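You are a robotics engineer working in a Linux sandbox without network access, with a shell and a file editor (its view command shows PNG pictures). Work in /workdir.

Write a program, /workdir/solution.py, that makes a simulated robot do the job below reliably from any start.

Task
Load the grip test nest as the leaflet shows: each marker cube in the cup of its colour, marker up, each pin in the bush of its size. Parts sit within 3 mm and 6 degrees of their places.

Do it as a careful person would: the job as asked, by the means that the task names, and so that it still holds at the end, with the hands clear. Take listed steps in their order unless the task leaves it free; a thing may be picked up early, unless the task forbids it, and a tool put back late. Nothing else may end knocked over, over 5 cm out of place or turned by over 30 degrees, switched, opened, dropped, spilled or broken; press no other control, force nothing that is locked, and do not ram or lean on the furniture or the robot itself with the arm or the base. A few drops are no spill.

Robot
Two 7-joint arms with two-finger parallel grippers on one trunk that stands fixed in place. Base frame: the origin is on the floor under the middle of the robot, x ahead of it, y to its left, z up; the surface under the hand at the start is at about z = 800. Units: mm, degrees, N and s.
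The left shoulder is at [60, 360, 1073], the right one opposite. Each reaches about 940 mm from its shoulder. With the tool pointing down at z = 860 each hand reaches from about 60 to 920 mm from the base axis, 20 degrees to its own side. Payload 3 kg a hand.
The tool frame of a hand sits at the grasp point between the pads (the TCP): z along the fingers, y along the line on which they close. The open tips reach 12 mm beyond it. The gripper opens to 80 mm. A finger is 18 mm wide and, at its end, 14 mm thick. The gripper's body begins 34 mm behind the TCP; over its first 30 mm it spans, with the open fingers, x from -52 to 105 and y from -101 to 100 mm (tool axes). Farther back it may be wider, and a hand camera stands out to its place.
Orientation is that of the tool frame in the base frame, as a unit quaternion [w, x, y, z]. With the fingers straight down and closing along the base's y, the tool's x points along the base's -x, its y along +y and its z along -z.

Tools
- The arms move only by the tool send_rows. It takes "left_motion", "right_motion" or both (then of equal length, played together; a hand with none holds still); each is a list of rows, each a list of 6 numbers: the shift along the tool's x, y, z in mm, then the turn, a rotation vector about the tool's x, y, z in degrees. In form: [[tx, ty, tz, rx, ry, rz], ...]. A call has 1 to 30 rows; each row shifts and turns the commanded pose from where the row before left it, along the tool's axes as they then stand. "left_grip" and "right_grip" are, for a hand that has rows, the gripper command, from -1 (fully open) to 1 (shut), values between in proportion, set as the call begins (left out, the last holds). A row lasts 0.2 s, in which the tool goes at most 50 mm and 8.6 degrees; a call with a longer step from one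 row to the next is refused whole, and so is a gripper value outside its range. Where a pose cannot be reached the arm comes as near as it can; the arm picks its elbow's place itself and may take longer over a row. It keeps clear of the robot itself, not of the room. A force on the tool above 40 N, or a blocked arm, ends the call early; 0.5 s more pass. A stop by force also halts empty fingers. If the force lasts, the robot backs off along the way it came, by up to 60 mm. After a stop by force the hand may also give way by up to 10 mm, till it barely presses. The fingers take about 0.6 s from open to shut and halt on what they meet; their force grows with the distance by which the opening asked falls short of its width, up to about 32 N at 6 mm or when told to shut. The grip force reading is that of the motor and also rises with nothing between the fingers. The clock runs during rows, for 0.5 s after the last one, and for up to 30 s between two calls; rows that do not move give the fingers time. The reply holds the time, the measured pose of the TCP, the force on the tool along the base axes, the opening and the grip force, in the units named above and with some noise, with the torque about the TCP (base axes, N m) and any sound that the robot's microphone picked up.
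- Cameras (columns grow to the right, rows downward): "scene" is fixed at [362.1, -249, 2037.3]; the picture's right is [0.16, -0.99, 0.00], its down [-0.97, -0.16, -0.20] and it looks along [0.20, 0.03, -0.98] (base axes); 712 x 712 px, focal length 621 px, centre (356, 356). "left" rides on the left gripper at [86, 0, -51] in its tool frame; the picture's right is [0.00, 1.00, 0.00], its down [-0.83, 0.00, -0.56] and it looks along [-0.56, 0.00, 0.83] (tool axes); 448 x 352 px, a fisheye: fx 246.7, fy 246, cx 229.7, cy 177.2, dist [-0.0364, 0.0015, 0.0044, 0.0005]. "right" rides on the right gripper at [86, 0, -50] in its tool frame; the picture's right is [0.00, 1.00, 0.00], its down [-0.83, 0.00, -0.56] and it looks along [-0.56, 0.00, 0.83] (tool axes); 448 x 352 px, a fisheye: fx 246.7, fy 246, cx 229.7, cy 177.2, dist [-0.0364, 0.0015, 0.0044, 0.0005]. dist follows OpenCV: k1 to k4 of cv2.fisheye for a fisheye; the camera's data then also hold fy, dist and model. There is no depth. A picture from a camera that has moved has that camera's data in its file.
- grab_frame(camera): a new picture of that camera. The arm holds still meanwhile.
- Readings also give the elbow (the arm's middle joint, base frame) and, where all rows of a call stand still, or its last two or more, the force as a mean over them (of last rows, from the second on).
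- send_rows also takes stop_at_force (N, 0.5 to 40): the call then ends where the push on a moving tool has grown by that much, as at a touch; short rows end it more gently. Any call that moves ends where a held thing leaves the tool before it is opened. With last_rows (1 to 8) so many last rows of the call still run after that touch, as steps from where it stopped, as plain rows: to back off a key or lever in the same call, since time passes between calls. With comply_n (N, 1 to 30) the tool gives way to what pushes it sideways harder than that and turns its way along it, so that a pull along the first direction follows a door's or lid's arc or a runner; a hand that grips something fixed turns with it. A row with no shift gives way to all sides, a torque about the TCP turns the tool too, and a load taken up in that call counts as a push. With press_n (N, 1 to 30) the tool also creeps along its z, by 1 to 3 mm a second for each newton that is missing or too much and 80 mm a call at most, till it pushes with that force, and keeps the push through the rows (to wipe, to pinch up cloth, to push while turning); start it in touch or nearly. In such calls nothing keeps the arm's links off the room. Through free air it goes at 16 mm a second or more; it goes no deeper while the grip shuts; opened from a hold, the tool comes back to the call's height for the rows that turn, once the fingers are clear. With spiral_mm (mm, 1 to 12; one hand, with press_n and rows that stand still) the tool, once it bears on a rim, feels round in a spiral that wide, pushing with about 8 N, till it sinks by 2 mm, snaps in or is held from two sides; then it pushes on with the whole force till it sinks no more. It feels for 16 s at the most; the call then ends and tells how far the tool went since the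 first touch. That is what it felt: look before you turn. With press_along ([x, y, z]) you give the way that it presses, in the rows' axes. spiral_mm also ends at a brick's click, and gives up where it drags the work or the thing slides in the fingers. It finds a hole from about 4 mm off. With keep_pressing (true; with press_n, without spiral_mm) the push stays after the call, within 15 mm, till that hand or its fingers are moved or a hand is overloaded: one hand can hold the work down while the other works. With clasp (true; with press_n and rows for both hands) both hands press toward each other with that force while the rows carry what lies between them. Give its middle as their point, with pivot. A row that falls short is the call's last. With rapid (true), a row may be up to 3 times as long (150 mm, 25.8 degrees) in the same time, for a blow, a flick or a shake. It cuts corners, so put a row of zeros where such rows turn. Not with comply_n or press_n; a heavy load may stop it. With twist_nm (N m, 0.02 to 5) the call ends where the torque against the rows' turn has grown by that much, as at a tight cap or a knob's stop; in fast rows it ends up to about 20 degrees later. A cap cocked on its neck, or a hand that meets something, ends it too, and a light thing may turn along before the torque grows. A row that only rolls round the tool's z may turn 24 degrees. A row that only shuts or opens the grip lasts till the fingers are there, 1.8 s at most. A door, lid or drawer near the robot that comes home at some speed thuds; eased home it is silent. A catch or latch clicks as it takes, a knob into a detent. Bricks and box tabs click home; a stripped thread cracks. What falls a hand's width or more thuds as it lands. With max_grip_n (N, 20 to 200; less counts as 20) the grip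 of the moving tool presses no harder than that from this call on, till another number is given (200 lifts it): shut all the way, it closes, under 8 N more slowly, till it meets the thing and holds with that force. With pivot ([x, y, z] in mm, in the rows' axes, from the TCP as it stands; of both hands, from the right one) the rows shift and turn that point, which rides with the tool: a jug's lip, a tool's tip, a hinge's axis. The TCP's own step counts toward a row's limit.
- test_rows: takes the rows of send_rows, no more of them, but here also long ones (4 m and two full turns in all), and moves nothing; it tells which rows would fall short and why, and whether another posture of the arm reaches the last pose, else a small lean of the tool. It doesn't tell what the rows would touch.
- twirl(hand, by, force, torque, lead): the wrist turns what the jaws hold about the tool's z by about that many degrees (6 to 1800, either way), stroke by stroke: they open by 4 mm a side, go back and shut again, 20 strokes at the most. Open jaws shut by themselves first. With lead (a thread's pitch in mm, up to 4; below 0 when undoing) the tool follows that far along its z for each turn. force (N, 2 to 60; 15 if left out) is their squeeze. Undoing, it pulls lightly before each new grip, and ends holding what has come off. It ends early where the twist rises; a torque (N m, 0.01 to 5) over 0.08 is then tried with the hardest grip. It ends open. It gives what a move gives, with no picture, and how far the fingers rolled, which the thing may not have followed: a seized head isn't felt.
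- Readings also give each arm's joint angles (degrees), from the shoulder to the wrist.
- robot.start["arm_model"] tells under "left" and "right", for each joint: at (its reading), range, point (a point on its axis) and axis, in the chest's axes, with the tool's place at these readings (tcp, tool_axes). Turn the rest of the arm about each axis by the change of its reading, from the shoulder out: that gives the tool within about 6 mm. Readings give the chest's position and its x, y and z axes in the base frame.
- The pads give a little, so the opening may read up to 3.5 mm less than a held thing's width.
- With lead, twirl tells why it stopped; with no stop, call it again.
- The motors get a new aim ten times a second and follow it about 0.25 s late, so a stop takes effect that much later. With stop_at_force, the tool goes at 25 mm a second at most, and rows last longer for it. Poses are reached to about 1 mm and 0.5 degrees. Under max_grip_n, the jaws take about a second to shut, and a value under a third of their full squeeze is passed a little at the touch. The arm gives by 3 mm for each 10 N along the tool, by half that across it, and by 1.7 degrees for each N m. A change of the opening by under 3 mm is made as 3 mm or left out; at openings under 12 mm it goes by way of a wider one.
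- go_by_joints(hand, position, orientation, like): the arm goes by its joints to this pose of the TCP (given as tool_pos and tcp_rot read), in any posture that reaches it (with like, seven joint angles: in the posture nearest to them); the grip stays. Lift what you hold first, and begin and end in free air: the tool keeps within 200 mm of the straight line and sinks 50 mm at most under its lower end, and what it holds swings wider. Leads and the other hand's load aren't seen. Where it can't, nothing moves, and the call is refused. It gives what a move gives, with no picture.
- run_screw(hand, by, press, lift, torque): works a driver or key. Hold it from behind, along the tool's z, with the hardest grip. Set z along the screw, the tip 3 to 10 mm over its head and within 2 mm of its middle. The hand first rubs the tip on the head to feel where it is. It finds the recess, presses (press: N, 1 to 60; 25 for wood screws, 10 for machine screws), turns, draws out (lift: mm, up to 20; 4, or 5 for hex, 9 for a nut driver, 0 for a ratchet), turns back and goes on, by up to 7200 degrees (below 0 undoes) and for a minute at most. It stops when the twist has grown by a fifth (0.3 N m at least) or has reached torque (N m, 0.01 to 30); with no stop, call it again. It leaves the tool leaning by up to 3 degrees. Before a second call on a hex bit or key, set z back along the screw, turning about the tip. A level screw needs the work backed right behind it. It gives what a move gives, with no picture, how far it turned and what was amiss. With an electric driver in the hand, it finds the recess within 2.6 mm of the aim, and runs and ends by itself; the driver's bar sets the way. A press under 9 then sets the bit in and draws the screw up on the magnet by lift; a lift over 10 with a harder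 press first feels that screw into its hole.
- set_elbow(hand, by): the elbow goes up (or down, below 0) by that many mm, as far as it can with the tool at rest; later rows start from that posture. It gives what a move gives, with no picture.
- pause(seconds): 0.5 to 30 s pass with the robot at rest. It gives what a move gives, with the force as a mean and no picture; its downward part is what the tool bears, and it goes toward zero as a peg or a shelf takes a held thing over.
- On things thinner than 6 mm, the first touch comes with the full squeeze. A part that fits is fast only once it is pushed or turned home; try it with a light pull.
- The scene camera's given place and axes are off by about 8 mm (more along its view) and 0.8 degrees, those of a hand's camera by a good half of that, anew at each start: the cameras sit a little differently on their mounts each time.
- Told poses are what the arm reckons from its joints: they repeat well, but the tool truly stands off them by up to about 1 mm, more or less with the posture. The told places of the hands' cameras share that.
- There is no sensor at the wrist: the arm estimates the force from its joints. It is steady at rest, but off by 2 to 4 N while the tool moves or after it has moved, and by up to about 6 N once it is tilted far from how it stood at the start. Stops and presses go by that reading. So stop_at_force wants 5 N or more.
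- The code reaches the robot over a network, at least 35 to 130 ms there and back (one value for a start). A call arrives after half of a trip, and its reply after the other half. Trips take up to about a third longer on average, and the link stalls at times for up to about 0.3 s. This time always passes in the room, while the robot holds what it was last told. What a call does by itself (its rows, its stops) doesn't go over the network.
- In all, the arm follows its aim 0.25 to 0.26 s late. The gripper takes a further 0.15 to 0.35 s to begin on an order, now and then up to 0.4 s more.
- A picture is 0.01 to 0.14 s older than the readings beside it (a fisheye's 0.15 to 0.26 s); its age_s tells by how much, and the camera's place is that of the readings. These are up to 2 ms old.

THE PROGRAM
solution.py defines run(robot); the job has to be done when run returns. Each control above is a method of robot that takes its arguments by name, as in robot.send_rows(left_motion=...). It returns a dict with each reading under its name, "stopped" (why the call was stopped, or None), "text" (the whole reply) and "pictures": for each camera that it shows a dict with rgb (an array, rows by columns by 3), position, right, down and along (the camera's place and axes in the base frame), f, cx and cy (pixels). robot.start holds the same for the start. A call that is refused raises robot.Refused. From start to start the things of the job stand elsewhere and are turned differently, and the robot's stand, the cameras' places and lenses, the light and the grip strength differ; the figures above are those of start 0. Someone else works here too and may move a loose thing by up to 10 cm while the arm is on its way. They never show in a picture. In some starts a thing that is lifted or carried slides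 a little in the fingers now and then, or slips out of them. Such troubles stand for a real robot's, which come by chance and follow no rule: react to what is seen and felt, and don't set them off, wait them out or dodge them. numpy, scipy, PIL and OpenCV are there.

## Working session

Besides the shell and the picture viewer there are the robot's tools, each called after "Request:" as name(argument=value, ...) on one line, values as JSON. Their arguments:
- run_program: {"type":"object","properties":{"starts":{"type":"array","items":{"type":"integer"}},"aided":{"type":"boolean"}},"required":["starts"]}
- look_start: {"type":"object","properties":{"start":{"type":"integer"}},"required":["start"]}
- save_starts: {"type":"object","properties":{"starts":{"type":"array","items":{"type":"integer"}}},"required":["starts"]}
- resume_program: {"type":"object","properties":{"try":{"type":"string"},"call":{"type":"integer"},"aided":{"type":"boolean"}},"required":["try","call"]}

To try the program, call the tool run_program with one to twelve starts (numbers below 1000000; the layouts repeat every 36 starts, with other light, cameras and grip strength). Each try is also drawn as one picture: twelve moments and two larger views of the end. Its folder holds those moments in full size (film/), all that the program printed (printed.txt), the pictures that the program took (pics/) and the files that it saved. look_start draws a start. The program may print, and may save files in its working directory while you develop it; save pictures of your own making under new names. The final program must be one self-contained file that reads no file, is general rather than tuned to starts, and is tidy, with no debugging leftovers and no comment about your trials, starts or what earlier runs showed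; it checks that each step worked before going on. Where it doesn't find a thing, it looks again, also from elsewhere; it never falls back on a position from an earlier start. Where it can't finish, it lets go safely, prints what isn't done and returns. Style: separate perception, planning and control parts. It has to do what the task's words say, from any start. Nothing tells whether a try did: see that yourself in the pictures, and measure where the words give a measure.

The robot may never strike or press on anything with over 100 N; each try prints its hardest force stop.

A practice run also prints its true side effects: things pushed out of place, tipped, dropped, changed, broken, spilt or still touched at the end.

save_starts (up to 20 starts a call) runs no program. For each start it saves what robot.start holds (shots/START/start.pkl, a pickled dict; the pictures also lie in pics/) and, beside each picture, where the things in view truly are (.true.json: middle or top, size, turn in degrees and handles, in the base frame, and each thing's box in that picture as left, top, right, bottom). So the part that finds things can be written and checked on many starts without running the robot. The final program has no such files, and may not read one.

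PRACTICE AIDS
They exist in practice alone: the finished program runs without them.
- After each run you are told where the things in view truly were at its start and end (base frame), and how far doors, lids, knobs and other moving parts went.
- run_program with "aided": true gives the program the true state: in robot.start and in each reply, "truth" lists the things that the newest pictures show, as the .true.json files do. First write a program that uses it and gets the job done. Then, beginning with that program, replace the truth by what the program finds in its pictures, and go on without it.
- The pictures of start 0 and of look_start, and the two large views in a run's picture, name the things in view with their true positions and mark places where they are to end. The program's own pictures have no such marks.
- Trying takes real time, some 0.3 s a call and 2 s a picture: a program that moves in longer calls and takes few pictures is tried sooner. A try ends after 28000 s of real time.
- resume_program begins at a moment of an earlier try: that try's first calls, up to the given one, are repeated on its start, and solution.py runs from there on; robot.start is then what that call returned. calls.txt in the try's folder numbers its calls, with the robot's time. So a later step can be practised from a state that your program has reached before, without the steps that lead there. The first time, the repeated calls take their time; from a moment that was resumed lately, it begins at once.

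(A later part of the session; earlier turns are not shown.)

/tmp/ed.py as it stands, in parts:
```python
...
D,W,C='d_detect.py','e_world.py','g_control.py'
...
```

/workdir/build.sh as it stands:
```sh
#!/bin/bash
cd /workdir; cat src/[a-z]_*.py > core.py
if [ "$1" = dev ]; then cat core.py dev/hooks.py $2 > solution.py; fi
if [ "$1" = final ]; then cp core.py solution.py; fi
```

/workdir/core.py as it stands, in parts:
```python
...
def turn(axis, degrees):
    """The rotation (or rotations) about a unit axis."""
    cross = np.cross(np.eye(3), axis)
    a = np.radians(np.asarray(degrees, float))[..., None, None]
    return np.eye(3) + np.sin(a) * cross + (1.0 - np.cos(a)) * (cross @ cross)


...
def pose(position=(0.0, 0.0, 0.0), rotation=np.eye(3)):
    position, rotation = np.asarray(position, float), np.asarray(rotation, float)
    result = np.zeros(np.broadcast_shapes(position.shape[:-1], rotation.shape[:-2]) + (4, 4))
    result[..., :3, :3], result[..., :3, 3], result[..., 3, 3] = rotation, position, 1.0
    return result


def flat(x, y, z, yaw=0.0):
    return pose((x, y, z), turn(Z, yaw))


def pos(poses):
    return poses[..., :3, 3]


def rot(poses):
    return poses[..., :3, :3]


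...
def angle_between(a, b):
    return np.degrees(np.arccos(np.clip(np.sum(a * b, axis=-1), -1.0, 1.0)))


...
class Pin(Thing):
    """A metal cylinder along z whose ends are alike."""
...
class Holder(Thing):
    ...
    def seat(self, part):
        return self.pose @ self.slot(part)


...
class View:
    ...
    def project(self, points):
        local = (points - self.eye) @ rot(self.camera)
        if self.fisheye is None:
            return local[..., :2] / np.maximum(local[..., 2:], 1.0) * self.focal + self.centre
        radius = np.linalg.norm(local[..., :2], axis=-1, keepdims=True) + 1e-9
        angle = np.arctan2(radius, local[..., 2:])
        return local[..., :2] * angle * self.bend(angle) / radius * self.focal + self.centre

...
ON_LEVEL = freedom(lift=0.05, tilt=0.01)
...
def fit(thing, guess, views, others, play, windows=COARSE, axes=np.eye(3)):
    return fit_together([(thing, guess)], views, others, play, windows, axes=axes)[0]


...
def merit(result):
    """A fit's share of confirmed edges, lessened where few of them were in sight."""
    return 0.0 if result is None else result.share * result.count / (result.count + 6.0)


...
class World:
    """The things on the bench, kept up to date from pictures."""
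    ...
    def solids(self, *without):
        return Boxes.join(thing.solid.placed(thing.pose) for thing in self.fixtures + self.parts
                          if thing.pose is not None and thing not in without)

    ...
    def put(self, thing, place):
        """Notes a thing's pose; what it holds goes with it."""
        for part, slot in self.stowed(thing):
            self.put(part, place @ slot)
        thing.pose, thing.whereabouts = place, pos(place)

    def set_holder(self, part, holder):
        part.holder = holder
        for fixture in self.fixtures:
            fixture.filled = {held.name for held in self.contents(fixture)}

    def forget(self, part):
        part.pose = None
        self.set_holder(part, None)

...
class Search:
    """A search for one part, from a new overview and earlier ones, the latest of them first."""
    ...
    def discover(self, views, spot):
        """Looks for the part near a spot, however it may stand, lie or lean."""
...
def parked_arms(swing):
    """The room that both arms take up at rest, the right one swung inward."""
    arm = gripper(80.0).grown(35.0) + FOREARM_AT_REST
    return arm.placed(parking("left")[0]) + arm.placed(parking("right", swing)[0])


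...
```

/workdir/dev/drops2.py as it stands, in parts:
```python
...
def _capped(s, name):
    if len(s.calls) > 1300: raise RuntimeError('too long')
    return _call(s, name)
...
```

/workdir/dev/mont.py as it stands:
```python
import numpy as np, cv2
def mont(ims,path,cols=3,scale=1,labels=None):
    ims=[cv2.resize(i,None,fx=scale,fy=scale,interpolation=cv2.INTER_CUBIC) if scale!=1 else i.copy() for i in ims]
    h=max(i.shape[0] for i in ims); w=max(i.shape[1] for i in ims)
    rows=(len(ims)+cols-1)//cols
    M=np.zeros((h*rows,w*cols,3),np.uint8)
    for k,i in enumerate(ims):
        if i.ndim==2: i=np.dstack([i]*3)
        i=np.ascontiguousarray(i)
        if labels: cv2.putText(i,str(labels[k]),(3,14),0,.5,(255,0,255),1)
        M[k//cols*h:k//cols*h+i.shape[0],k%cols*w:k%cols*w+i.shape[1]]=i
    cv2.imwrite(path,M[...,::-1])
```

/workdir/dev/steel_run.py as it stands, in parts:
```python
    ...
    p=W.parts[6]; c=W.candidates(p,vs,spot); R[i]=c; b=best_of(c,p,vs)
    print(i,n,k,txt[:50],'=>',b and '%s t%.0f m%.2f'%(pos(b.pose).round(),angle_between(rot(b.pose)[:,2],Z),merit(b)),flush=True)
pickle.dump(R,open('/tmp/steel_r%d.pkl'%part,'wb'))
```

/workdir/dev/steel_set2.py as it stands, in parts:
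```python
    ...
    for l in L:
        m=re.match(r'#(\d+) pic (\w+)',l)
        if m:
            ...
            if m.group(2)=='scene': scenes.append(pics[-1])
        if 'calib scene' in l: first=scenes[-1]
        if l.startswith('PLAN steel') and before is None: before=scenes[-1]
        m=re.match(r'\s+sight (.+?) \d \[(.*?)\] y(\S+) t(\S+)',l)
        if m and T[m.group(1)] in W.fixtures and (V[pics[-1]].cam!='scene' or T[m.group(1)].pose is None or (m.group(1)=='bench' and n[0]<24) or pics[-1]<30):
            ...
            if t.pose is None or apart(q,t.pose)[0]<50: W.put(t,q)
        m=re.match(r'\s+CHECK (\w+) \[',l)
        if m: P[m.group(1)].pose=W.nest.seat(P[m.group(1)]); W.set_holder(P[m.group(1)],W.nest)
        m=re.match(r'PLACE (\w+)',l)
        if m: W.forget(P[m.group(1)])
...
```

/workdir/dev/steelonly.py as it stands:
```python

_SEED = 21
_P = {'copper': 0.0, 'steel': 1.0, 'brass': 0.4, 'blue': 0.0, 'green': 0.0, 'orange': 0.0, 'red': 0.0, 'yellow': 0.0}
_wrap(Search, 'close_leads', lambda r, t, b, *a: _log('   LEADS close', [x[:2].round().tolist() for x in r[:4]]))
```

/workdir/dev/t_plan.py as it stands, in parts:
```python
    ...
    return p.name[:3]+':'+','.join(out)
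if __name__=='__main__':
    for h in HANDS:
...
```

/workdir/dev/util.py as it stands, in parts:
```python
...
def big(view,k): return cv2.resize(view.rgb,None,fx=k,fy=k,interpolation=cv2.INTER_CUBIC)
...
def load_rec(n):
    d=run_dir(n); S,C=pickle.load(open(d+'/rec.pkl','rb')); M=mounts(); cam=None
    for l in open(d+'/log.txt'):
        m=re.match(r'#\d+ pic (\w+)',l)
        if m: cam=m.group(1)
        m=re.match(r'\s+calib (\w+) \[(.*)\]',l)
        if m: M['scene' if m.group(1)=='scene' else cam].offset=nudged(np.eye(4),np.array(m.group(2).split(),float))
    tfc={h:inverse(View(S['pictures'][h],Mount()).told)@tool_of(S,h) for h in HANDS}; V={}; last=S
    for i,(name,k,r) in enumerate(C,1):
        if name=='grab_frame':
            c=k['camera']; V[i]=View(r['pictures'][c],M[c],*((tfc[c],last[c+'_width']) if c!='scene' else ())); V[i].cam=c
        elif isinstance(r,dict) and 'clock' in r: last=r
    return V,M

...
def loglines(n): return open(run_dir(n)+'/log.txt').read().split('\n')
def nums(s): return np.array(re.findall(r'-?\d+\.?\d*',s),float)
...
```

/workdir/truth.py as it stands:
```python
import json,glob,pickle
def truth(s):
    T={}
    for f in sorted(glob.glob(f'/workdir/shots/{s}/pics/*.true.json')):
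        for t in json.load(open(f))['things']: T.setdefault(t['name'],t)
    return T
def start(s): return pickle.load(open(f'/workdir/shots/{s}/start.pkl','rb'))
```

```bash
cd /workdir/dev && grep -c -E "DISCOVER (copper|brass|blue|red|green|yellow|orange).* True" ../runs/0{1[3-9],2*}_*/log.txt | grep -v ":0" | sed 's#../runs/##;s#/log.txt##' | xargs; cat > t_disc.py <<'EOF'
"""replays the discover calls of a recorded run"""
from util import *
import time
def replay(n,want,limit):
    V,M=load_rec(n); L=loglines(n); W=World(); P={p.name:p for p in W.parts}; T={t.name:t for t in W.fixtures+W.parts}; pics=[]; done=0; scenes=[]; before={}
    for l in L:
        m=re.match(r'#(\d+) pic (\w+)',l)
        if m:
            pics.append(int(m.group(1)))
            if m.group(2)=='scene': scenes.append(pics[-1])
        if 'calib scene' in l: first=scenes[-1]
        m=re.match(r'PLAN (\w+)',l)
        if m and m.group(1) not in before: before[m.group(1)]=cur=scenes[-1]
        m=re.match(r'\s+sight (.+?) \d \[(.*?)\] y(\S+) t(\S+)',l)
        if m and T[m.group(1)] in W.fixtures and (V[pics[-1]].cam!='scene' or T[m.group(1)].pose is None or pics[-1]<30): W.put(T[m.group(1)],flat(*nums(m.group(2))[:2],800,float(m.group(3))))
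        m=re.match(r'\s+CHECK (\w+) \[',l)
        if m: P[m.group(1)].pose=W.nest.seat(P[m.group(1)]); W.set_holder(P[m.group(1)],W.nest)
        m=re.match(r'PLACE (\w+)',l)
        if m: W.forget(P[m.group(1)])
        m=re.match(r'\s+DISCOVER (\w+) \[(.*?)\] (\d) (.*)',l)
        if m:
            p=P[m.group(1)]; W.forget(p)
            if want(p.name,m.group(4)) and done<limit:
                done+=1; t=time.time(); vs=[V[k] for k in pics[-int(m.group(3)):]]
                S=Search(W,p,V[scenes[-1]],[V[cur],V[first]],parked_arms(0.)); r=S.discover(vs,nums(m.group(2)))
                old=nums(m.group(4))[:3]; flag='' if (r and len(old)==3 and np.linalg.norm(old-pos(p.pose))<4) or (not r and m.group(4).startswith('False')) else '   <<<<'
                print(n,p.name,re.sub(r'\s+',' ',m.group(4))[:52],'=>',r and '%s t%.0f m%.2f'%(pos(p.pose).round(),angle_between(rot(p.pose)[:,2],Z),merit(fit(p,p.pose,vs,W.solids(p),ON_LEVEL*.001,(1.5,)))),'%.0fs'%(time.time()-t),flag,flush=True); W.forget(p)
if __name__=='__main__':
    for a in sys.argv[1:]: replay(tuple(map(int,a.split(','))),lambda p,r:p!='steel',8)
EOF
export OMP_NUM_THREADS=1 OPENBLAS_NUM_THREADS=1; (timeout 500 python t_disc.py 22,4 22,8 23,1 28,18 28,19 21,26 > /tmp/o0.txt 2>&1 & timeout 500 python t_disc.py 22,17 23,12 26,3 21,17 21,4 > /tmp/o1.txt 2>&1; wait); cat /tmp/o0.txt /tmp/o1.txt
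```

```text
013_start13:6 013_start2:8 013_start21:16 014_start110:4 016_start0:2 016_start10:1 017_start2:4 017_start21:11 017_start7:2 018_start21:10 019_start21:4 020_start14:7 020_start22:11 020_start3:10 021_start17:8 021_start26:8 021_start4:16 022_start17:8 022_start4:9 022_start8:5 023_start1:8 023_start12:19 023_start25:3 026_start19:1 026_start3:1 028_start18:1 028_start19:1 028_start6:2
(22, 4) blue True [ 720.16 -699.8 818.29] y43.6 t179.9 m0.92 None => [ 720. -700.  818.] t180 m0.92 3s 
(22, 4) blue True [ 662.46 -574.91 818.67] y91.4 t90.0 m0.84 None => [ 662. -575.  819.] t90 m0.83 1s 
(22, 4) blue True [ 658.91 -442.72 818.85] y123.9 t0.4 m0.97 None => [ 659. -443.  819.] t0 m0.97 1s 
(22, 4) yellow True [693.27 -72.75 818.51] y74.3 t180.0 m0.95 None  => [693. -73. 819.] t180 m0.95 3s 
(22, 4) red True [459.53 119.62 818.61] y121.9 t180.0 m0.96 None => [460. 120. 819.] t180 m0.96 2s 
(22, 4) red True [ 581.99 -439.56 818.55] y78.1 t179.7 m0.96 Non => [ 582. -440.  819.] t180 m0.96 2s 
(22, 4) green True [ 392.38 -182.18 817.79] y77.8 t89.9 m0.88 None => [ 392. -182.  818.] t90 m0.89 1s 
(22, 4) orange True [397.77 -52.5 818.21] y82.9 t179.9 m0.95 None 2 => [398. -52. 818.] t180 m0.95 2s 
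(22, 8) blue True [ 783.53 -424.55 818.96] y44.6 t90.0 m0.95 None => [ 784. -425.  819.] t90 m0.95 1s 
(22, 8) yellow True [794.09 21.42 819.11] y-1.0 t179.9 m0.94 None 2 => [794.  21. 819.] t180 m0.94 3s 
(22, 8) red True [ 553.71 -129. 819.37] y54.2 t179.8 m0.95 None  => [ 554. -129.  819.] t180 m0.96 3s 
(22, 8) green True [579. 12.45 819.13] y32.9 t179.9 m0.92 None 2.8 => [579.  12. 819.] t180 m0.92 3s 
(22, 8) orange True [ 462.58 -299.18 819.38] y14.1 t180.0 m0.90 Non => [ 463. -299.  819.] t180 m0.88 2s 
(23, 1) red True [794.24 1.56 819.22] y-99.4 t0.1 m0.91 None 0.9 => [794.   2. 819.] t0 m0.91 1s 
(23, 1) red True [837.01 80.95 819.28] y-98.6 t0.2 m0.98 None 1. => [837.  81. 819.] t0 m0.98 2s 
(23, 1) green True [ 672.27 -450.6 827.26] y-94.5 t0.2 m0.97 None  => [ 672. -451.  827.] t0 m0.97 1s 
(23, 1) green True [ 672.39 -450.57 826.95] y-94.5 t0.2 m0.97 None => [ 672. -451.  827.] t0 m0.97 1s 
(23, 1) green True [ 557.5 -242.39 818.93] y-86.1 t89.9 m0.89 None => [ 558. -242.  819.] t90 m0.90 1s 
(23, 1) orange True [ 784.33 -449.68 838.05] y-5.2 t143.5 m0.94 Non => [ 784. -450.  838.] t144 m0.94 13s 
(23, 1) orange True [ 519.44 -559.53 818.55] y-100.2 t90.0 m0.94 No => [ 519. -560.  819.] t90 m0.94 1s 
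(23, 1) brass True [ 780.58 -541.92 830.58] y0.0 t0.2 m0.91 None 4 => [ 781. -542.  831.] t0 m0.90 5s 
(28, 18) brass True [ 763.12 -340.44 814.77] y158.2 t103.1 m0.93 No => [ 763. -340.  815.] t103 m0.93 5s 
(28, 19) brass True [680.03 297.15 815.72] y99.4 t106.7 m0.90 None  => [680. 297. 816.] t73 m0.91 2s 
(21, 26) blue True [ 802.15 -480.85 818.61] y127.4 t89.9 m0.85 Non => [ 802. -481.  819.] t90 m0.85 1s 
(21, 26) yellow True [ 737.57 -106.14 819.07] y31.6 t90.1 m0.96 None => [ 738. -106.  819.] t90 m0.96 1s 
(21, 26) yellow True [471.7 -26.54 818.93] y-111.2 t0.1 m0.98 None 0 => [472. -27. 819.] t0 m0.98 1s 
(21, 26) red True [470. 47.59 818.96] y-74.1 t90.0 m0.93 None 0.5 => [470.  48. 819.] t90 m0.93 1s 
(21, 26) green True [720.65 -99.73 818.72] y76.6 t180.0 m0.86 None  => [ 721. -100.  819.] t180 m0.86 3s 
(21, 26) green True [ 478.33 -100.57 818.41] y-28.1 t90.0 m0.96 Non => [ 478. -101.  818.] t90 m0.96 1s 
(21, 26) orange True [ 553.29 -131.96 818.64] y157.9 t90.0 m0.95 Non => [ 553. -132.  819.] t90 m0.95 1s 
(21, 26) copper False None 12.1s => False 11s 
(22, 17) blue True [ 638.35 -645.88 818.55] y-7.7 t90.0 m0.83 None => [ 638. -646.  818.] t90 m0.81 1s 
(22, 17) yellow True [643.52 -73.68 819.06] y6.6 t179.9 m0.95 None 3 => [643. -74. 819.] t180 m0.95 3s 
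(22, 17) yellow True [ 657.55 -266.65 845.14] y-136.7 t0.1 m0.85 Non => [ 658. -267.  845.] t0 m0.85 0s 
(22, 17) red True [ 421.23 -277.85 818.48] y45.8 t179.9 m0.94 Non => [ 421. -278.  818.] t180 m0.94 2s 
(22, 17) green True [ 714.56 -119.3 818.62] y70.5 t90.1 m0.95 None  => [ 715. -119.  819.] t90 m0.95 1s 
(22, 17) orange True [ 556.92 -213.68 818.67] y41.6 t179.8 m0.96 Non => [ 557. -214.  819.] t180 m0.96 3s 
(22, 17) orange True [ 679.71 -100.59 818.99] y-170.6 t90.1 m0.97 No => [ 680. -101.  819.] t90 m0.97 1s 
(22, 17) brass True [777.58 121.04 836. ] y-170.5 t0.1 m0.86 pin bl => [778. 121. 836.] t0 m0.88 9s 
(23, 12) blue True [ 663.49 -664.77 819.21] y-79.3 t0.1 m0.86 None => [ 663. -665.  819.] t0 m0.86 1s 
(23, 12) red True [604.25 10.95 833.25] y-90.2 t62.1 m0.90 None 0 => [604.  11. 833.] t62 m0.90 1s 
(23, 12) orange True [ 623.95 -321.81 827.35] y-89.7 t0.1 m0.97 None => [ 624. -322.  827.] t0 m0.97 1s 
(23, 12) blue True [ 631.67 -297.49 826.3 ] y94.1 t180.0 m0.77 Non => [ 632. -297.  826.] t180 m0.77 3s 
(23, 12) yellow True [ 796.97 -377.29 818.88] y64.8 t180.0 m0.92 Non => [ 797. -377.  819.] t180 m0.92 3s 
(23, 12) red True [ 648.43 -448.16 851.31] y-106.1 t22.7 m0.94 No => [ 648. -448.  851.] t23 m0.95 1s 
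(23, 12) green True [ 561.49 -293.68 838.26] y-90.1 t29.6 m0.92 Non => [ 561. -294.  838.] t30 m0.92 4s 
(23, 12) copper True [ 588.09 -542.7 810.2 ] y142.6 t89.9 m0.93 None => [ 588. -543.  810.] t90 m0.94 5s 
(26, 3) brass True [683.19 338.43 808.42] y-112.6 t90.0 m0.94 None => [683. 338. 808.] t90 m0.89 1s 
(21, 17) blue True [ 680.25 -582.46 819.14] y-2.3 t90.0 m0.78 None => [ 680. -582.  819.] t90 m0.78 1s 
(21, 17) yellow True [ 631.33 -150.13 818.74] y2.1 t179.9 m0.95 None => [ 631. -150.  819.] t180 m0.95 3s 
(21, 17) yellow True [ 700.04 -540.25 818.73] y-29.5 t90.2 m0.90 Non => [ 700. -540.  819.] t90 m0.90 1s 
(21, 17) red True [ 675.48 -101.53 818.74] y-0.2 t179.9 m0.94 Non => [ 675. -102.  819.] t180 m0.95 2s 
(21, 17) green True [ 366.26 -260.79 818.77] y75.2 t179.9 m0.88 Non => [ 366. -261.  819.] t180 m0.88 2s 
(21, 17) orange True [528.77 -69.78 826.96] y-99.4 t0.1 m0.98 rack 1 => [529. -70. 827.] t0 m0.98 1s 
(21, 17) orange True [ 639.17 -112.9 819.29] y4.5 t179.9 m0.95 None  => [ 639. -113.  819.] t180 m0.95 2s 
(21, 17) orange True [681.3 -72.38 818.43] y11.9 t179.9 m0.95 None 2 => [681. -72. 818.] t180 m0.95 2s 
(21, 4) blue True [ 621.23 -392.89 818.99] y145.0 t90.0 m0.83 Non => [ 621. -393.  819.] t90 m0.83 1s 
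(21, 4) yellow True [376.84 112.98 819. ] y66.5 t179.9 m0.95 None 2 => [377. 113. 819.] t180 m0.95 2s 
(21, 4) yellow True [429.72 188.32 818.84] y67.1 t180.0 m0.96 None  => [430. 188. 819.] t180 m0.96 2s 
(21, 4) red True [447.98 -75.09 819.18] y167.6 t180.0 m0.95 None => [448. -75. 819.] t180 m0.95 3s 
(21, 4) green True [ 696.16 -101.32 818.41] y42.0 t179.9 m0.95 Non => [ 696. -101.  818.] t180 m0.94 3s 
(21, 4) orange True [712.31 -37.93 818.89] y-179.5 t90.1 m0.94 None => [712. -38. 819.] t90 m0.94 1s 
(21, 4) copper True [620.07 19.52 827.7 ] y-19.8 t68.0 m0.94 None 1 => [620.  20. 828.] t112 m0.93 2s 
(21, 4) copper False None 12.9s => False 11s 
```

```bash
cd /workdir && sed -i 's/len(s.calls) > 1300/len(s.calls) > 750/' dev/drops2.py && ./build.sh dev "dev/drops2.py dev/steelonly.py"
```

```text
(no output)
```

Request:
run_program(starts=[6,15,20])

```text
start 6: the program ran to its end; ended at 687 s after 373 calls; force stops 0; side effects: none; picture: runs/029_start6/film.png
truly, at the start (base frame, mm): grip test nest middle [653.0, -266.0, 827.0], turned -70.0 degrees; blue marker cube middle [757.0, -745.0, 819.0], turned -93.0 degrees; green marker cube middle [697.0, 47.0, 827.0], turned -73.0 degrees; orange marker cube middle [760.0, 66.0, 827.0], turned -73.0 degrees; red marker cube middle [678.0, 110.0, 827.0], turned -74.0 degrees; yellow marker cube middle [741.0, 129.0, 827.0], turned -74.0 degrees; copper pin middle [792.0, 228.0, 836.0], turned -92.0 degrees; steel pin middle [793.0, 270.0, 836.0], turned -92.0 degrees; brass pin middle [795.0, 312.0, 836.0], turned -92.0 degrees; chequered calibration board middle [605.0, 285.0, 807.0], turned -86.0 degrees; parts scale tare button middle [564.0, 435.0, 819.0], slid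 to -0.0 (shut 0.0, open 2.0); parts scale middle [650.0, 490.0, 809.0], turned -90.0 degrees; blank sheet middle [692.0, -278.0, 800.0], its own corners [[543.0, -173.0, 800.0], [543.0, -383.0, 800.0], [840.0, -383.0, 800.0], [840.0, -173.0, 800.0]], 100% lying open; pin block middle [793.0, 270.0, 815.0], turned -92.0 degrees; cube rack middle [729.0, 56.0, 811.0], turned -73.0 degrees
truly, at the end (base frame, mm): grip test nest middle [654.0, -267.0, 827.0], turned -70.0 degrees; blue marker cube middle [629.0, -277.0, 861.0], turned -25.0 degrees; green marker cube middle [552.0, -239.0, 831.0], turned -55.0 degrees; orange marker cube middle [593.0, -354.0, 831.0], turned -100.0 degrees; red marker cube middle [708.0, -313.0, 845.0], turned -71.0 degrees; yellow marker cube middle [666.0, -197.0, 845.0], turned -40.0 degrees; copper pin middle [730.0, -176.0, 838.0], turned -94.0 degrees; steel pin middle [750.0, -233.0, 838.0], turned -50.0 degrees; brass pin middle [770.0, -290.0, 838.0], turned -161.0 degrees; parts scale tare button middle [564.0, 435.0, 819.0], slid to -0.0 (shut 0.0, open 2.0)
truly, parts that move: parts scale tare button slides from 0 (shut) to 2 (open) mm: -0 at the start, -0 to -0 on the way, -0 at the end; console power switch turns from -12 (shut) to 12 (open) degrees: 12 at the start, 12 to 12 on the way, 12 at the end; clear button slides from 0 (shut) to 3 (open) mm: -0 at the start, -0 to -0 on the way, -0 at the end; red stop button slides from 0 (shut) to 8 (open) mm: 0 at the start, 0 to 0 on the way, 0 at the end; scan button slides from 0 (shut) to 3 (open) mm: -0 at the start, -0 to -0 on the way, -0 at the end; calibrate button slides from 0 (shut) to 3 (open) mm: -0 at the start, -0 to -0 on the way, -0 at the end; camera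 dial turns from -45 (shut) to 45 (open) degrees: -45 at the start, -45 to -45 on the way, -45 at the end
orange: it slipped out of the fingers
copper: it slipped out of the fingers
steel: it slipped out of the fingers
steel: it slipped out of the fingers
All parts are in the nest.

start 15: the program ran to its end; ended at 1525 s after 751 calls; force stops 0; side effects: none; picture: runs/029_start15/film.png
truly, at the start (base frame, mm): grip test nest middle [642.0, -257.0, 827.0], turned -70.0 degrees; blue marker cube middle [707.0, -745.0, 819.0], turned -93.0 degrees; green marker cube middle [496.0, 52.0, 827.0], turned -79.0 degrees; orange marker cube middle [561.0, 64.0, 827.0], turned -79.0 degrees; red marker cube middle [484.0, 117.0, 827.0], turned -80.0 degrees; yellow marker cube middle [548.0, 129.0, 827.0], turned -80.0 degrees; copper pin middle [794.0, 271.0, 836.0], turned -122.0 degrees; steel pin middle [816.0, 306.0, 836.0], turned -122.0 degrees; brass pin middle [838.0, 342.0, 836.0], turned -122.0 degrees; blank sheet middle [642.0, -278.0, 800.0], its own corners [[493.0, -173.0, 800.0], [493.0, -383.0, 800.0], [790.0, -383.0, 800.0], [790.0, -173.0, 800.0]], 100% lying open; chequered calibration board middle [555.0, 285.0, 807.0], turned -86.0 degrees; cube rack middle [528.0, 58.0, 811.0], turned -79.0 degrees; parts scale tare button middle [514.0, 435.0, 819.0], slid to -0.0 (shut 0.0, open 2.0); parts scale middle [600.0, 490.0, 809.0], turned -90.0 degrees; console power switch middle [882.0, 10.0, 853.0], turned to 12.0 degrees (shut -12.0, open 12.0); pin block middle [816.0, 306.0, 815.0], turned -122.0 degrees
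truly, at the end (base frame, mm): grip test nest middle [643.0, -256.0, 827.0], turned -70.0 degrees; blue marker cube middle [620.0, -265.0, 861.0], turned -25.0 degrees; green marker cube middle [541.0, -228.0, 831.0], turned -55.0 degrees; orange marker cube middle [583.0, -343.0, 831.0], turned -100.0 degrees; red marker cube middle [698.0, -301.0, 845.0], turned -70.0 degrees; yellow marker cube middle [656.0, -187.0, 845.0], turned -40.0 degrees; copper pin middle [719.0, -164.0, 838.0], turned 173.0 degrees; steel pin middle [505.0, 62.0, 824.0], turned -18.0 degrees; brass pin middle [838.0, 342.0, 836.0], turned -122.0 degrees; blank sheet middle [642.0, -278.0, 800.0], its own corners [[494.0, -173.0, 800.0], [494.0, -383.0, 800.0], [791.0, -383.0, 800.0], [791.0, -173.0, 800.0]], 100% lying open; drop area sheet middle [635.0, -554.0, 800.0], its own corners [[487.0, -448.0, 800.0], [487.0, -658.0, 800.0], [784.0, -659.0, 800.0], [784.0, -449.0, 800.0]], 100% lying open; nest leaflet middle [955.0, -335.0, 933.0], turned -90.0 degrees; parts scale tare button middle [514.0, 435.0, 819.0], slid to -0.0 (shut 0.0, open 2.0); marker sheet middle [838.0, -605.0, 800.0], its own corners [[789.0, -553.0, 800.0], [789.0, -657.0, 800.0], [887.0, -657.0, 800.0], [887.0, -553.0, 800.0]], 100% lying open; cube rack middle [528.0, 58.0, 811.0], turned -79.0 degrees; parts scale middle [600.0, 490.0, 809.0], turned -90.0 degrees
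truly, parts that move: parts scale tare button slides from 0 (shut) to 2 (open) mm: -0 at the start, -0 to -0 on the way, -0 at the end; console power switch turns from -12 (shut) to 12 (open) degrees: 12 at the start, 12 to 12 on the way, 12 at the end; scan button slides from 0 (shut) to 3 (open) mm: -0 at the start, -0 to -0 on the way, -0 at the end; calibrate button slides from 0 (shut) to 3 (open) mm: -0 at the start, -0 to -0 on the way, -0 at the end; clear button slides from 0 (shut) to 3 (open) mm: -0 at the start, -0 to -0 on the way, -0 at the end; red stop button slides from 0 (shut) to 8 (open) mm: 0 at the start, 0 to 0 on the way, 0 at the end; camera dial turns from -45 (shut) to 45 (open) degrees: -45 at the start, -45 to -45 on the way, -45 at the end; clamp wheel turns from 0 (shut) to 360 (open) degrees: 350 at the start, 350 to 350 on the way, 350 at the end
copper: it slipped out of the fingers
copper: it did not come to rest at the height of its place
copper: it did not come to rest at the height of its place
steel: it slipped out of the fingers
steel: it slipped out of the fingers
steel: the fingers did not close on it squarely
.choose_transfer(part, to_seat)
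  File "solution.py", line 2342, in choose_transfer
    self.find(part)
    ~~~~~~~~~^^^^^^
  File "solution.py", line 2311, in find
    if any(self.search_at(search, spot) for spot in search.close_leads(view)):
       ~~~^^^^^^^^^^^^^^^^^^^^^^^^^^^^^^^^^^^^^^^^^^^^^^^^^^^^^^^^^^^^^^^^^^^
  File "solution.py", line 2311, in <genexpr>
    if any(self.search_at(search, spot) for spot in search.close_leads(view)):
           ~~~~~~~~~~~~~~^^^^^^^^^^^^^^
  File "solution.py", line 2300, in search_at
    views = self.look_round(spot)
  File "solution.py", line 2267, in look_round
    self.arms[hand].travel(vantage, self.world, opening=80.0)
    ~~~~~~~~~~~~~~~~~~~~~~^^^^^^^^^^^^^^^^^^^^^^^^^^^^^^^^^^^
  File "solution.py", line 2598, in _faulty
    return _travel(self, goal, world, opening, onward)
  File "solution.py", line 2126, in travel
    if self.reaches([*path, *onward]):
       ~~~~~~~~~~~~^^^^^^^^^^^^^^^^^^
  File "solution.py", line 2109, in reaches
    return "fall short" not in self.call("test_rows", **{f"{self.hand}_motion": rows})["text"]
                               ~~~~~~~~~^^^^^^^^^^^^^^^^^^^^^^^^^^^^^^^^^^^^^^^^^^^^^^
  File "solution.py", line 2067, in call
    return getattr(self.robot, control)(**arguments)
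           ~~~~~~~^^^^^^^^^^^^^^^^^^^^^
  File "solution.py", line 2604, in _capped
    if len(s.calls) > 750: raise RuntimeError('too long')
                           ^^^^^^^^^^^^^^^^^^^^^^^^^^^^^^
RuntimeError: too long

start 20: the program ran to its end; ended at 696 s after 369 calls; force stops 0; side effects: none; picture: runs/029_start20/film.png
truly, at the start (base frame, mm): grip test nest middle [738.0, -335.0, 827.0], turned -89.0 degrees; blue marker cube middle [807.0, -795.0, 819.0], turned -93.0 degrees; green marker cube middle [578.0, -68.0, 827.0], turned -112.0 degrees; orange marker cube middle [639.0, -93.0, 827.0], turned -112.0 degrees; red marker cube middle [603.0, -7.0, 827.0], turned -113.0 degrees; yellow marker cube middle [664.0, -32.0, 827.0], turned -113.0 degrees; copper pin middle [848.0, 177.0, 836.0], turned -62.0 degrees; steel pin middle [828.0, 214.0, 836.0], turned -62.0 degrees; brass pin middle [808.0, 251.0, 836.0], turned -62.0 degrees; chequered calibration board middle [655.0, 235.0, 807.0], turned -86.0 degrees; blank sheet middle [742.0, -328.0, 800.0], its own corners [[593.0, -223.0, 800.0], [593.0, -433.0, 800.0], [890.0, -433.0, 800.0], [890.0, -223.0, 800.0]], 100% lying open; cube rack middle [609.0, -80.0, 811.0], turned -112.0 degrees; parts scale tare button middle [614.0, 385.0, 819.0], slid to -0.0 (shut 0.0, open 2.0); pin block middle [828.0, 214.0, 815.0], turned -62.0 degrees
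truly, at the end (base frame, mm): grip test nest middle [738.0, -335.0, 827.0], turned -89.0 degrees; blue marker cube middle [713.0, -335.0, 861.0], turned -44.0 degrees; green marker cube middle [651.0, -274.0, 831.0], turned -74.0 degrees; orange marker cube middle [652.0, -397.0, 831.0], turned -119.0 degrees; red marker cube middle [774.0, -395.0, 845.0], turned -89.0 degrees; yellow marker cube middle [773.0, -273.0, 845.0], turned -59.0 degrees; copper pin middle [840.0, -274.0, 838.0], turned -45.0 degrees; steel pin middle [841.0, -334.0, 838.0], turned 68.0 degrees; brass pin middle [841.0, -394.0, 838.0], turned -122.0 degrees
truly, parts that move: parts scale tare button slides from 0 (shut) to 2 (open) mm: -0 at the start, -0 to -0 on the way, -0 at the end; console power switch turns from -12 (shut) to 12 (open) degrees: 12 at the start, 12 to 12 on the way, 12 at the end; clear button slides from 0 (shut) to 3 (open) mm: -0 at the start, -0 to -0 on the way, -0 at the end; calibrate button slides from 0 (shut) to 3 (open) mm: -0 at the start, -0 to -0 on the way, -0 at the end; red stop button slides from 0 (shut) to 8 (open) mm: 0 at the start, 0 to 0 on the way, 0 at the end; scan button slides from 0 (shut) to 3 (open) mm: -0 at the start, -0 to -0 on the way, -0 at the end; camera dial turns from -45 (shut) to 45 (open) degrees: -45 at the start, -45 to -45 on the way, -45 at the end; clamp wheel turns from 0 (shut) to 360 (open) degrees: 350 at the start, 350 to 350 on the way, 350 at the end
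steel: it slipped out of the fingers
brass: it slipped out of the fingers
brass: the fingers did not close on it squarely
All parts are in the nest.
```

```bash
cd /workdir && grep -n -E "INJECT|LEADS|DISCOVER|SETBACK|PLAN (steel|copper)|PLACE (steel|copper)|sight steel" runs/029_start15/log.txt | cut -c1-180 | head -70
```

```text
245:PLAN copper left cost 3.5 open 33 0.1s
256:PLACE copper seat=True cost 1.1 [ 719.59 -165.98  837.66] y-145.5 t0.1
258:SETBACK it slipped out of the fingers
267:   LEADS [[622.0, 48.0], [815.0, 318.0], [773.0, 134.0], [795.0, 271.0], [720.0, -166.0], [560.0, 82.0], [545.0, 121.0], [511.0, 114.0]]
277:   DISCOVER copper [622.08  47.83 818.  ] 3 True [626.68  62.07 810.44] y-160.8 t89.9 m0.92 None 1.6s
278:PLAN copper right cost 53.6 open 65 2.6s
288:PLACE copper seat=False cost 26.5 [ 740.  -440.   810.5] y160.0 t90.0
296:PLAN copper right cost 17.5 open 33 0.2s
304:PLACE copper seat=False cost 12.4 [ 740. -440.  830.] y111.4 t0.0
312:PLAN copper right cost 0.0 open 33 0.2s
320:PLACE copper seat=True cost 0.0 [ 719.59 -165.98  837.66] y139.5 t0.1
333:SETBACK it did not come to rest at the height of its place
334:PLACE copper seat=True cost 0.2 [ 717.37 -163.66  837.93] y109.6 t0.0
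347:SETBACK it did not come to rest at the height of its place
348:PLACE copper seat=False cost 10.2 [ 740. -440.  830.] y140.1 t0.0
356:PLAN copper right cost 0.3 open 33 0.3s
364:PLACE copper seat=True cost 0.2 [ 717.64 -163.57  837.94] y-160.2 t0.0
390:PLAN steel left cost 10.7 open 25 0.3s
396:   sight steel 1 [816.19 305.83 835.9 ] y-121.3 t0.0 m0.57 n28 d [ 0.08  0.56 -2.92  0.27 -0.14 -0.  ] 0.0s
401:PLACE steel seat=False cost 10.0 [ 540. -120.  830.] y125.3 t0.0
404:INJECT drop steel rack [481.5  28.7 907.7]
406:SETBACK it slipped out of the fingers
416:   LEADS [[507.0, 71.0], [482.0, 29.0], [497.0, 118.0], [557.0, 86.0], [545.0, 121.0], [518.0, -65.0], [837.0, 345.0], [545.0, -219.0]]
426:   DISCOVER steel [507.01  70.7  818.  ] 3 True [504.12  58.23 833.02] y-161.4 t50.9 m0.60 None 10.8s
427:PLAN steel right cost 4.7 open 25 0.5s
432:   sight steel 1 [505.9   58.72 833.1 ] y-162.3 t50.9 m0.64 n34 d [ 1.78  0.49  0.07 -0.23  0.66 -0.87] 0.0s
437:SETBACK it slipped out of the fingers
445:   LEADS [[500.0, 68.0], [497.0, 117.0], [558.0, 84.0], [545.0, 121.0], [837.0, 345.0], [738.0, -220.0], [545.0, -219.0], [269.0, 331.0]]
455:   DISCOVER steel [500.3   67.75 818.  ] 3 True [499.56  51.96 837.54] y-125.2 t49.6 m0.54 None 11.2s
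456:PLAN steel right cost 3.9 open 25 0.5s
461:   sight steel 1 none  0.0s
474:   LEADS [[497.0, 117.0], [557.0, 86.0], [545.0, 121.0], [836.0, 345.0], [500.0, 52.0], [500.0, 68.0], [738.0, -220.0], [545.0, -219.0]]
484:   DISCOVER steel [497.12 117.1  818.  ] 3 False  None 10.8s
492:   DISCOVER steel [556.68  85.56 818.  ] 3 False  None 10.6s
500:   DISCOVER steel [545.25 121.24 818.  ] 3 False  None 10.7s
508:   DISCOVER steel [836.49 345.15 818.  ] 3 False  None 11.2s
516:   DISCOVER steel [499.56  51.96 818.  ] 3 True [503.65  49.58 835.81] y-138.2 t45.6 m0.55 None 11.0s
517:PLAN steel right cost 3.8 open 25 0.4s
522:   sight steel 1 none  0.0s
535:   LEADS [[738.0, -220.0], [545.0, -220.0], [651.0, -190.0], [723.0, -140.0], [816.0, 305.0], [296.0, 307.0], [557.0, 84.0], [497.0, 117.0]]
543:   DISCOVER steel [ 738.12 -219.92  818.  ] 3 False  None 11.2s
551:   DISCOVER steel [ 545.11 -219.6   818.  ] 3 False  None 10.6s
559:   DISCOVER steel [ 650.76 -189.76  818.  ] 3 False  None 11.3s
567:   DISCOVER steel [ 722.72 -140.09  818.  ] 3 False  None 11.3s
577:   DISCOVER steel [816.42 305.11 818.  ] 3 False  None 11.2s
584:   DISCOVER steel [296.48 306.88 818.  ] 3 False  None 8.8s
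592:   DISCOVER steel [556.73  83.95 818.  ] 3 False  None 7.6s
600:   DISCOVER steel [497.24 117.18 818.  ] 3 False  None 9.8s
605:   LEADS close [[600.0, -263.0], [643.0, -254.0], [693.0, -167.0]]
613:   DISCOVER steel [ 599.87 -263.04  818.  ] 3 True [ 598.5  -251.35  905.92] y-145.5 t51.1 m0.53 None 7.8s
614:PLAN steel right cost 4.0 open 25 0.4s
617:   sight steel 1 none  0.0s
630:   LEADS [[586.0, -338.0], [706.0, -284.0], [599.0, -251.0], [715.0, -532.0], [699.0, -561.0], [740.0, -222.0], [608.0, -551.0], [638.0, -549.0]]
638:   DISCOVER steel [ 586.05 -337.75  818.  ] 3 False  None 8.0s
646:   DISCOVER steel [ 705.8  -283.79  818.  ] 3 False  None 8.1s
654:   DISCOVER steel [ 598.5  -251.35  818.  ] 3 False  None 8.3s
661:   DISCOVER steel [ 715.05 -531.62  818.  ] 3 False  None 11.0s
668:   DISCOVER steel [ 699.28 -560.66  818.  ] 3 False  None 12.4s
676:   DISCOVER steel [ 739.87 -222.01  818.  ] 3 False  None 12.6s
683:   DISCOVER steel [ 608.37 -551.24  818.  ] 3 False  None 12.2s
690:   DISCOVER steel [ 638.23 -549.    818.  ] 3 False  None 11.7s
693:   LEADS close [[724.0, -196.0], [515.0, 107.0], [511.0, -299.0]]
701:   DISCOVER steel [ 723.71 -195.75  818.  ] 3 False  None 12.2s
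710:   DISCOVER steel [515.21 107.25 818.  ] 3 False  None 12.1s
720:   DISCOVER steel [ 510.71 -299.25  818.  ] 3 False  None 11.4s
723:   LEADS close [[517.0, -202.0], [559.0, -204.0], [704.0, -198.0]]
731:   DISCOVER steel [ 516.69 -202.13  818.  ] 3 True [ 518.55 -201.51  827.83] y-66.7 t53.3 m0.50 None 10.5s
732:PLAN steel right cost 42.8 open 18 2.2s
735:   sight steel 1 [ 517.57 -204.22  827.73] y-66.9 t53.2 m0.42 n31 d [-0.98 -2.71 -0.1  -0.16 -0.01 -0.22] 0.0s
741:SETBACK the fingers did not close on it squarely
```

```bash
cd /workdir && sed -n 309,347p runs/029_start15/log.txt | cut -c1-200; sed -n 426,462p runs/029_start15/log.txt | cut -c1-200; cd dev; cat > l1.py <<'EOF'
from util import *
n=(29,15); V,M=load_rec(n); L=loglines(n)
rows=[]; p=Pin('steel')
for a,b,T in ((416,426,pose((504.12,58.23,833.02),turn(Z,-161.4)@turn(X,50.9))),(445,455,None)):
    ks=[int(re.match(r'#(\d+)',l).group(1)) for l in L[a:b] if ' pic ' in l]; print(ks); ims=[]
    for k in ks:
        v=V[k]; im=big(v,4); c=(v.project(np.array([505,62,824.]))*4).astype(int)
        x=int(np.clip(c[0]-240,0,im.shape[1]-480)); y=int(np.clip(c[1]-240,0,im.shape[0]-480)); ims.append(im[y:y+480,x:x+480])
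    rows.append(np.hstack(ims))
from PIL import Image
Image.fromarray(np.vstack(rows)).save('/workdir/v/a.png')
EOF
timeout 200 python l1.py
```

```text
#207 360s r 18 [730.3, -441.5, 841.8] [-159.    68.2   -1.4] w 20.4 F [1.0, -0.8, -2.1] q [-14  36   3 114 136  43  21] ['stop_at_force'] stopped in row 8 (right hand): the force on the tool changed 
#208 362s r 4 [729.4, -441.2, 841.6] [-158.9   68.2   -1.4] w 33.2 F [0.9, -0.3, -1.9] q [-14  35   3 114 136  43  21] ['right_grip']  
#209 364s r 7 [729.6, -441.1, 906.4] [-158.9   68.2   -1.4] w 33.2 F [0.3, -0.1, -1.4] q [-14  27   3 116 132  38  26]   
PLAN copper right cost 0.0 open 33 0.2s
#211 370s r 27 [739.9, -439.8, 920.3] [-8.5  0.4 -0.1] w 33.2 F [-0.3, -0.2, -1.1] q [-4 33 -3 94  2 53  0] ['right_grip']  
#212 pic right
   sight copper 1 [ 739.41 -436.65  830.95] y111.4 t0.2 m0.90 n63 d [-0.59  3.35  0.95  0.04  0.16  0.  ] 0.0s
#213 372s r 4 [739.6, -437.1, 899.0] [-8.6 -0.2 -0.1] w 33.2 F [-0.2, 0.3, -0.2] q [-4 34 -3 95  2 50  1]   
#214 376s r 18 [739.7, -437.4, 844.3] [-8.6 -0.2 -0.1] w 33.2 F [-1.1, 0.7, -0.3] q [-4 40 -3 95  3 45  0] ['stop_at_force']  
#215 378s r 6 [739.8, -437.5, 844.4] [-8.6 -0.2 -0.1] w 20.8 F [-1.0, 0.5, -0.3] q [-4 40 -3 95  3 45  0] ['right_grip']  
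#216 380s r 5 [739.4, -436.9, 880.1] [-8.6 -0.2 -0.1] w 20.8 F [-1.5, -0.2, -3.4] q [-4 36 -3 95  3 48  1]   
PLACE copper seat=True cost 0.0 [ 719.59 -165.98  837.66] y139.5 t0.1
#218 383s r 14 [720.3, -165.4, 940.9] [19.2 -0.4 -0.1] w 20.8 F [0.2, -0.8, -2.5] q [11 32  6 93 -4 55 -1]   
#219 pic right
   held copper [ 1.    1.07 14.3 ] d [ 0.54  1.07  0.    0.11 -0.   -0.  ] m0.62 n39 0.9s
   sight nest 1 [ 641.23 -254.73  799.96] y-70.3 t0.0 m0.91 n141 d [-1.85  2.08  0.18  0.05 -0.02  0.21] 0.1s
#220 388s r 15 [718.7, -165.1, 882.4] [19.9 -0.2  0.2] w 20.8 F [-0.3, -0.2, -2.9] q [12 37  6 94 -5 49 -1] ['stop_at_force']  
#221 pic right
   held copper [ 1.38  1.1  14.31] d [ 0.38  0.02  0.   -0.08 -0.    0.  ] m0.60 n38 0.8s
   sight nest 1 [ 641.04 -254.6   799.93] y-70.4 t0.0 m0.80 n106 d [-0.2   0.14 -0.03 -0.    0.   -0.11] 0.1s
#222 390s r 3 [719.1, -164.0, 880.8] [19.9 -0.2  0.2] w 20.8 F [-0.7, -0.6, -2.9] q [12 37  6 94 -5 49 -1]   
#223 392s r 19 [719.2, -164.2, 873.3] [20.  -0.1  0.2] w 20.8 F [-1.0, 0.0, -1.5] q [12 38  6 94 -5 48 -1] ['stop_at_force'] stopped in row 6 (right hand): the force on the tool changed 
#224 395s r 15 [718.9, -164.3, 872.5] [20.  -0.1  0.2] w 20.8 F [-5.6, -1.5, 8.0] q [12 38  6 94 -5 48  0] ['press_n', 'press_along']  
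#225 397s r 5 [719.2, -164.2, 893.7] [19.9 -0.2  0.2] w 20.8 F [-0.4, -0.2, -3.8] q [12 36  6 94 -5 50 -1]   
SETBACK it did not come to rest at the height of its place
PLACE copper seat=True cost 0.2 [ 717.37 -163.66  837.93] y109.6 t0.0
#227 399s r 9 [718.8, -165.1, 940.9] [-10.2   0.1   0.4] w 20.8 F [-1.1, 0.7, -3.4] q [16 32  1 93 -1 56 27]   
#228 pic right
   held copper [ 0.99  1.09 14.31] d [-0.39 -0.    0.   -0.05 -0.    0.  ] m0.67 n41 0.9s
   sight nest 1 [ 641.88 -254.75  799.96] y-70.3 t0.0 m0.92 n155 d [ 0.84 -0.15  0.03  0.   -0.    0.1 ] 0.1s
#229 404s r 15 [718.1, -165.1, 882.5] [-10.7   0.1  -0.2] w 20.8 F [-1.2, -0.5, -0.9] q [15 36  1 94 -1 49 28] ['stop_at_force']  
#230 pic right
   held copper [ 1.53  1.11 14.31] d [ 0.54  0.02  0.   -0.05 -0.    0.  ] m0.54 n34 0.8s
   sight nest 1 [ 641.49 -254.66  799.94] y-70.2 t0.0 m0.87 n126 d [-0.39  0.08 -0.02 -0.    0.    0.01] 0.1s
#231 406s r 3 [719.3, -165.1, 881.4] [-10.7   0.   -0.2] w 20.8 F [-1.6, -0.4, -1.3] q [15 37  1 94 -1 49 27]   
#232 408s r 20 [719.2, -165.2, 872.7] [-10.7   0.1  -0.2] w 20.8 F [-1.7, -0.1, 1.0] q [15 38  1 94 -1 48 27] ['stop_at_force'] stopped in row 8 (right hand): the force on the tool changed 
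#233 412s r 15 [718.9, -165.1, 872.3] [-10.7   0.1  -0.2] w 20.8 F [-4.8, -0.9, 8.2] q [15 38  1 94 -1 48 27] ['press_n', 'press_along']  
#234 413s r 5 [719.4, -165.2, 895.0] [-10.7   0.   -0.2] w 20.8 F [-0.9, -0.6, -2.8] q [15 36  1 94 -1 50 27]   
SETBACK it did not come to rest at the height of its place
   DISCOVER steel [507.01  70.7  818.  ] 3 True [504.12  58.23 833.02] y-161.4 t50.9 m0.60 None 10.8s
PLAN steel right cost 4.7 open 25 0.5s
#299 539s l 17 [320.4, 620.3, 1118.9] [29.8  0.1  0.2] w 80.0 F [0.5, -1.4, 1.6] q [  4 -46 -40 143 -28  77  10]   
#300 540s l 0 [320.4, 619.8, 1120.4] [29.8 -0.3 -0.2] w 80.0 F [-0.1, 0.1, 3.6] q [-18 -37 -22 144 -14  72  -2] ['hand', 'position', 'orientation', 'like']  
#302 546s r 20 [498.2, 70.2, 926.5] [-66.8 -21.8  -0. ] w 24.8 F [-0.1, -0.2, 0.3] q [ 76  29 -30 104  -6  59 119] ['right_grip']  
#303 pic right
   sight steel 1 [505.9   58.72 833.1 ] y-162.3 t50.9 m0.64 n34 d [ 1.78  0.49  0.07 -0.23  0.66 -0.87] 0.0s
#304 548s r 5 [502.6, 68.8, 897.1] [-67.5 -21.7   0.6] w 24.8 F [-1.2, 0.6, 0.2] q [ 75  33 -29 104  -5  57 119]   
#305 552s r 18 [502.3, 69.1, 841.9] [-67.4 -21.7   0.5] w 24.8 F [-1.3, -0.6, -0.2] q [ 85  43 -40 104  10  52 111] ['stop_at_force']  
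#306 554s r 6 [502.2, 69.1, 841.8] [-67.5 -21.7   0.6] w 11.6 F [-1.7, -0.5, -0.2] q [ 85  43 -40 104  10  52 111] ['right_grip']  
#307 556s r 5 [502.0, 69.2, 877.8] [-67.4 -21.7   0.5] w 0.0 F [0.3, 0.5, -0.9] q [ 86  40 -42 104   8  56 111]  stopped in row 5 (right hand): the held thing left the tool; 
SETBACK it slipped out of the fingers
#309 560s r 21 [320.4, -100.1, 1119.7] [59.7 -0.3  0. ] w 0.0 F [-0.6, 0.9, -1.6] q [ 97 -48 -41 142 -30  78  13]   
#310 562s r 0 [320.6, -100.0, 1119.9] [59.9  0.  -0. ] w 0.0 F [-2.1, 0.4, -1.2] q [ 72 -37 -23 144 -14  72  -2] ['hand', 'position', 'orientation', 'like']  
#311 pic scene
   sight bench 1 [ 831.93 -607.32  800.  ] y-90.2 t0.0 m0.92 n72 d [ 0.22  0.41 -0.    0.   -0.    0.25] 0.0s
   sight nest 1 [ 642.86 -257.47  800.  ] y-70.2 t0.0 m0.88 n161 d [ 1.3  -3.31  0.03 -0.   -0.    0.26] 0.1s
   sight rack 1 [529.66  57.1  800.  ] y-79.6 t0.0 m0.85 n179 d [ 0.26 -0.67  0.   -0.    0.   -0.03] 0.1s
   sight pin block 1 [818.26 303.74 800.  ] y-121.8 t0.0 m0.89 n156 d [ 2.22 -1.37 -2.83  0.24 -0.11 -0.55] 0.1s
   LEADS [[500.0, 68.0], [497.0, 117.0], [558.0, 84.0], [545.0, 121.0], [837.0, 345.0], [738.0, -220.0], [545.0, -219.0], [269.0, 331.0]]
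#313 566s r 15 [319.5, -620.6, 1119.8] [-29.9  -0.1  -0. ] w 0.0 F [0.1, 0.6, -0.6] q [ 19 -58 -48 141 -39  86  21]   
#314 568s r 0 [320.0, -620.2, 1119.7] [-29.9   0.1  -0.1] w 0.0 F [-0.3, 0.1, -0.9] q [-19 -37 -22 144 -14  72  -2] ['hand', 'position', 'orientation', 'like']  
#316 573s l 20 [503.2, 109.0, 961.1] [-93.4  -0.2   0.1] w 80.0 F [0.8, 0.1, 3.5] q [ 33   2  -4 134   1  44 -64] ['left_grip']  
#317 pic left
#319 576s l 11 [464.5, 92.3, 957.6] [-33.7  -0.3   0.2] w 80.0 F [1.7, 0.3, 2.2] q [ 34  -1  -1 139   0  42   0] ['left_grip']  
#320 pic left
#322 578s l 11 [462.5, 48.4, 957.6] [26.5 -0.1 -0.1] w 80.0 F [1.0, -0.3, 2.7] q [ 36   2   2 134   0  44  65] ['left_grip']  
#323 pic left
   sight rack 3 [529.69  57.73 800.  ] y-79.5 t0.0 m0.93 n486 d [ 0.29 -0.03  0.01  0.   -0.    0.06] 0.2s
   DISCOVER steel [500.3   67.75 818.  ] 3 True [499.56  51.96 837.54] y-125.2 t49.6 m0.54 None 11.2s
PLAN steel right cost 3.9 open 25 0.5s
#325 594s l 17 [319.9, 619.9, 1119.9] [29.8  0.3 -0.2] w 80.0 F [1.1, -0.1, 1.0] q [  4 -46 -40 142 -28  78  11]   
#326 596s l 0 [319.8, 619.9, 1120.4] [30.3  0.1 -0. ] w 80.0 F [1.1, 0.3, 3.0] q [-18 -37 -22 144 -14  72  -2] ['hand', 'position', 'orientation', 'like']  
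#328 600s r 19 [492.4, 58.4, 921.6] [-39.3 -26.2  -0.2] w 24.8 F [0.4, 0.3, -0.5] q [ 28  22  23 114 -45  54 119] ['right_grip']  
#329 pic right
   sight steel 1 none  0.0s
#331 604s r 17 [320.9, -99.7, 1120.6] [60.2  0.2  0.1] w 24.8 F [-0.1, 0.2, -1.5] q [ 36 -34   8 144   4  70 -19]   
[291, 294, 297]
[317, 320, 323]
```

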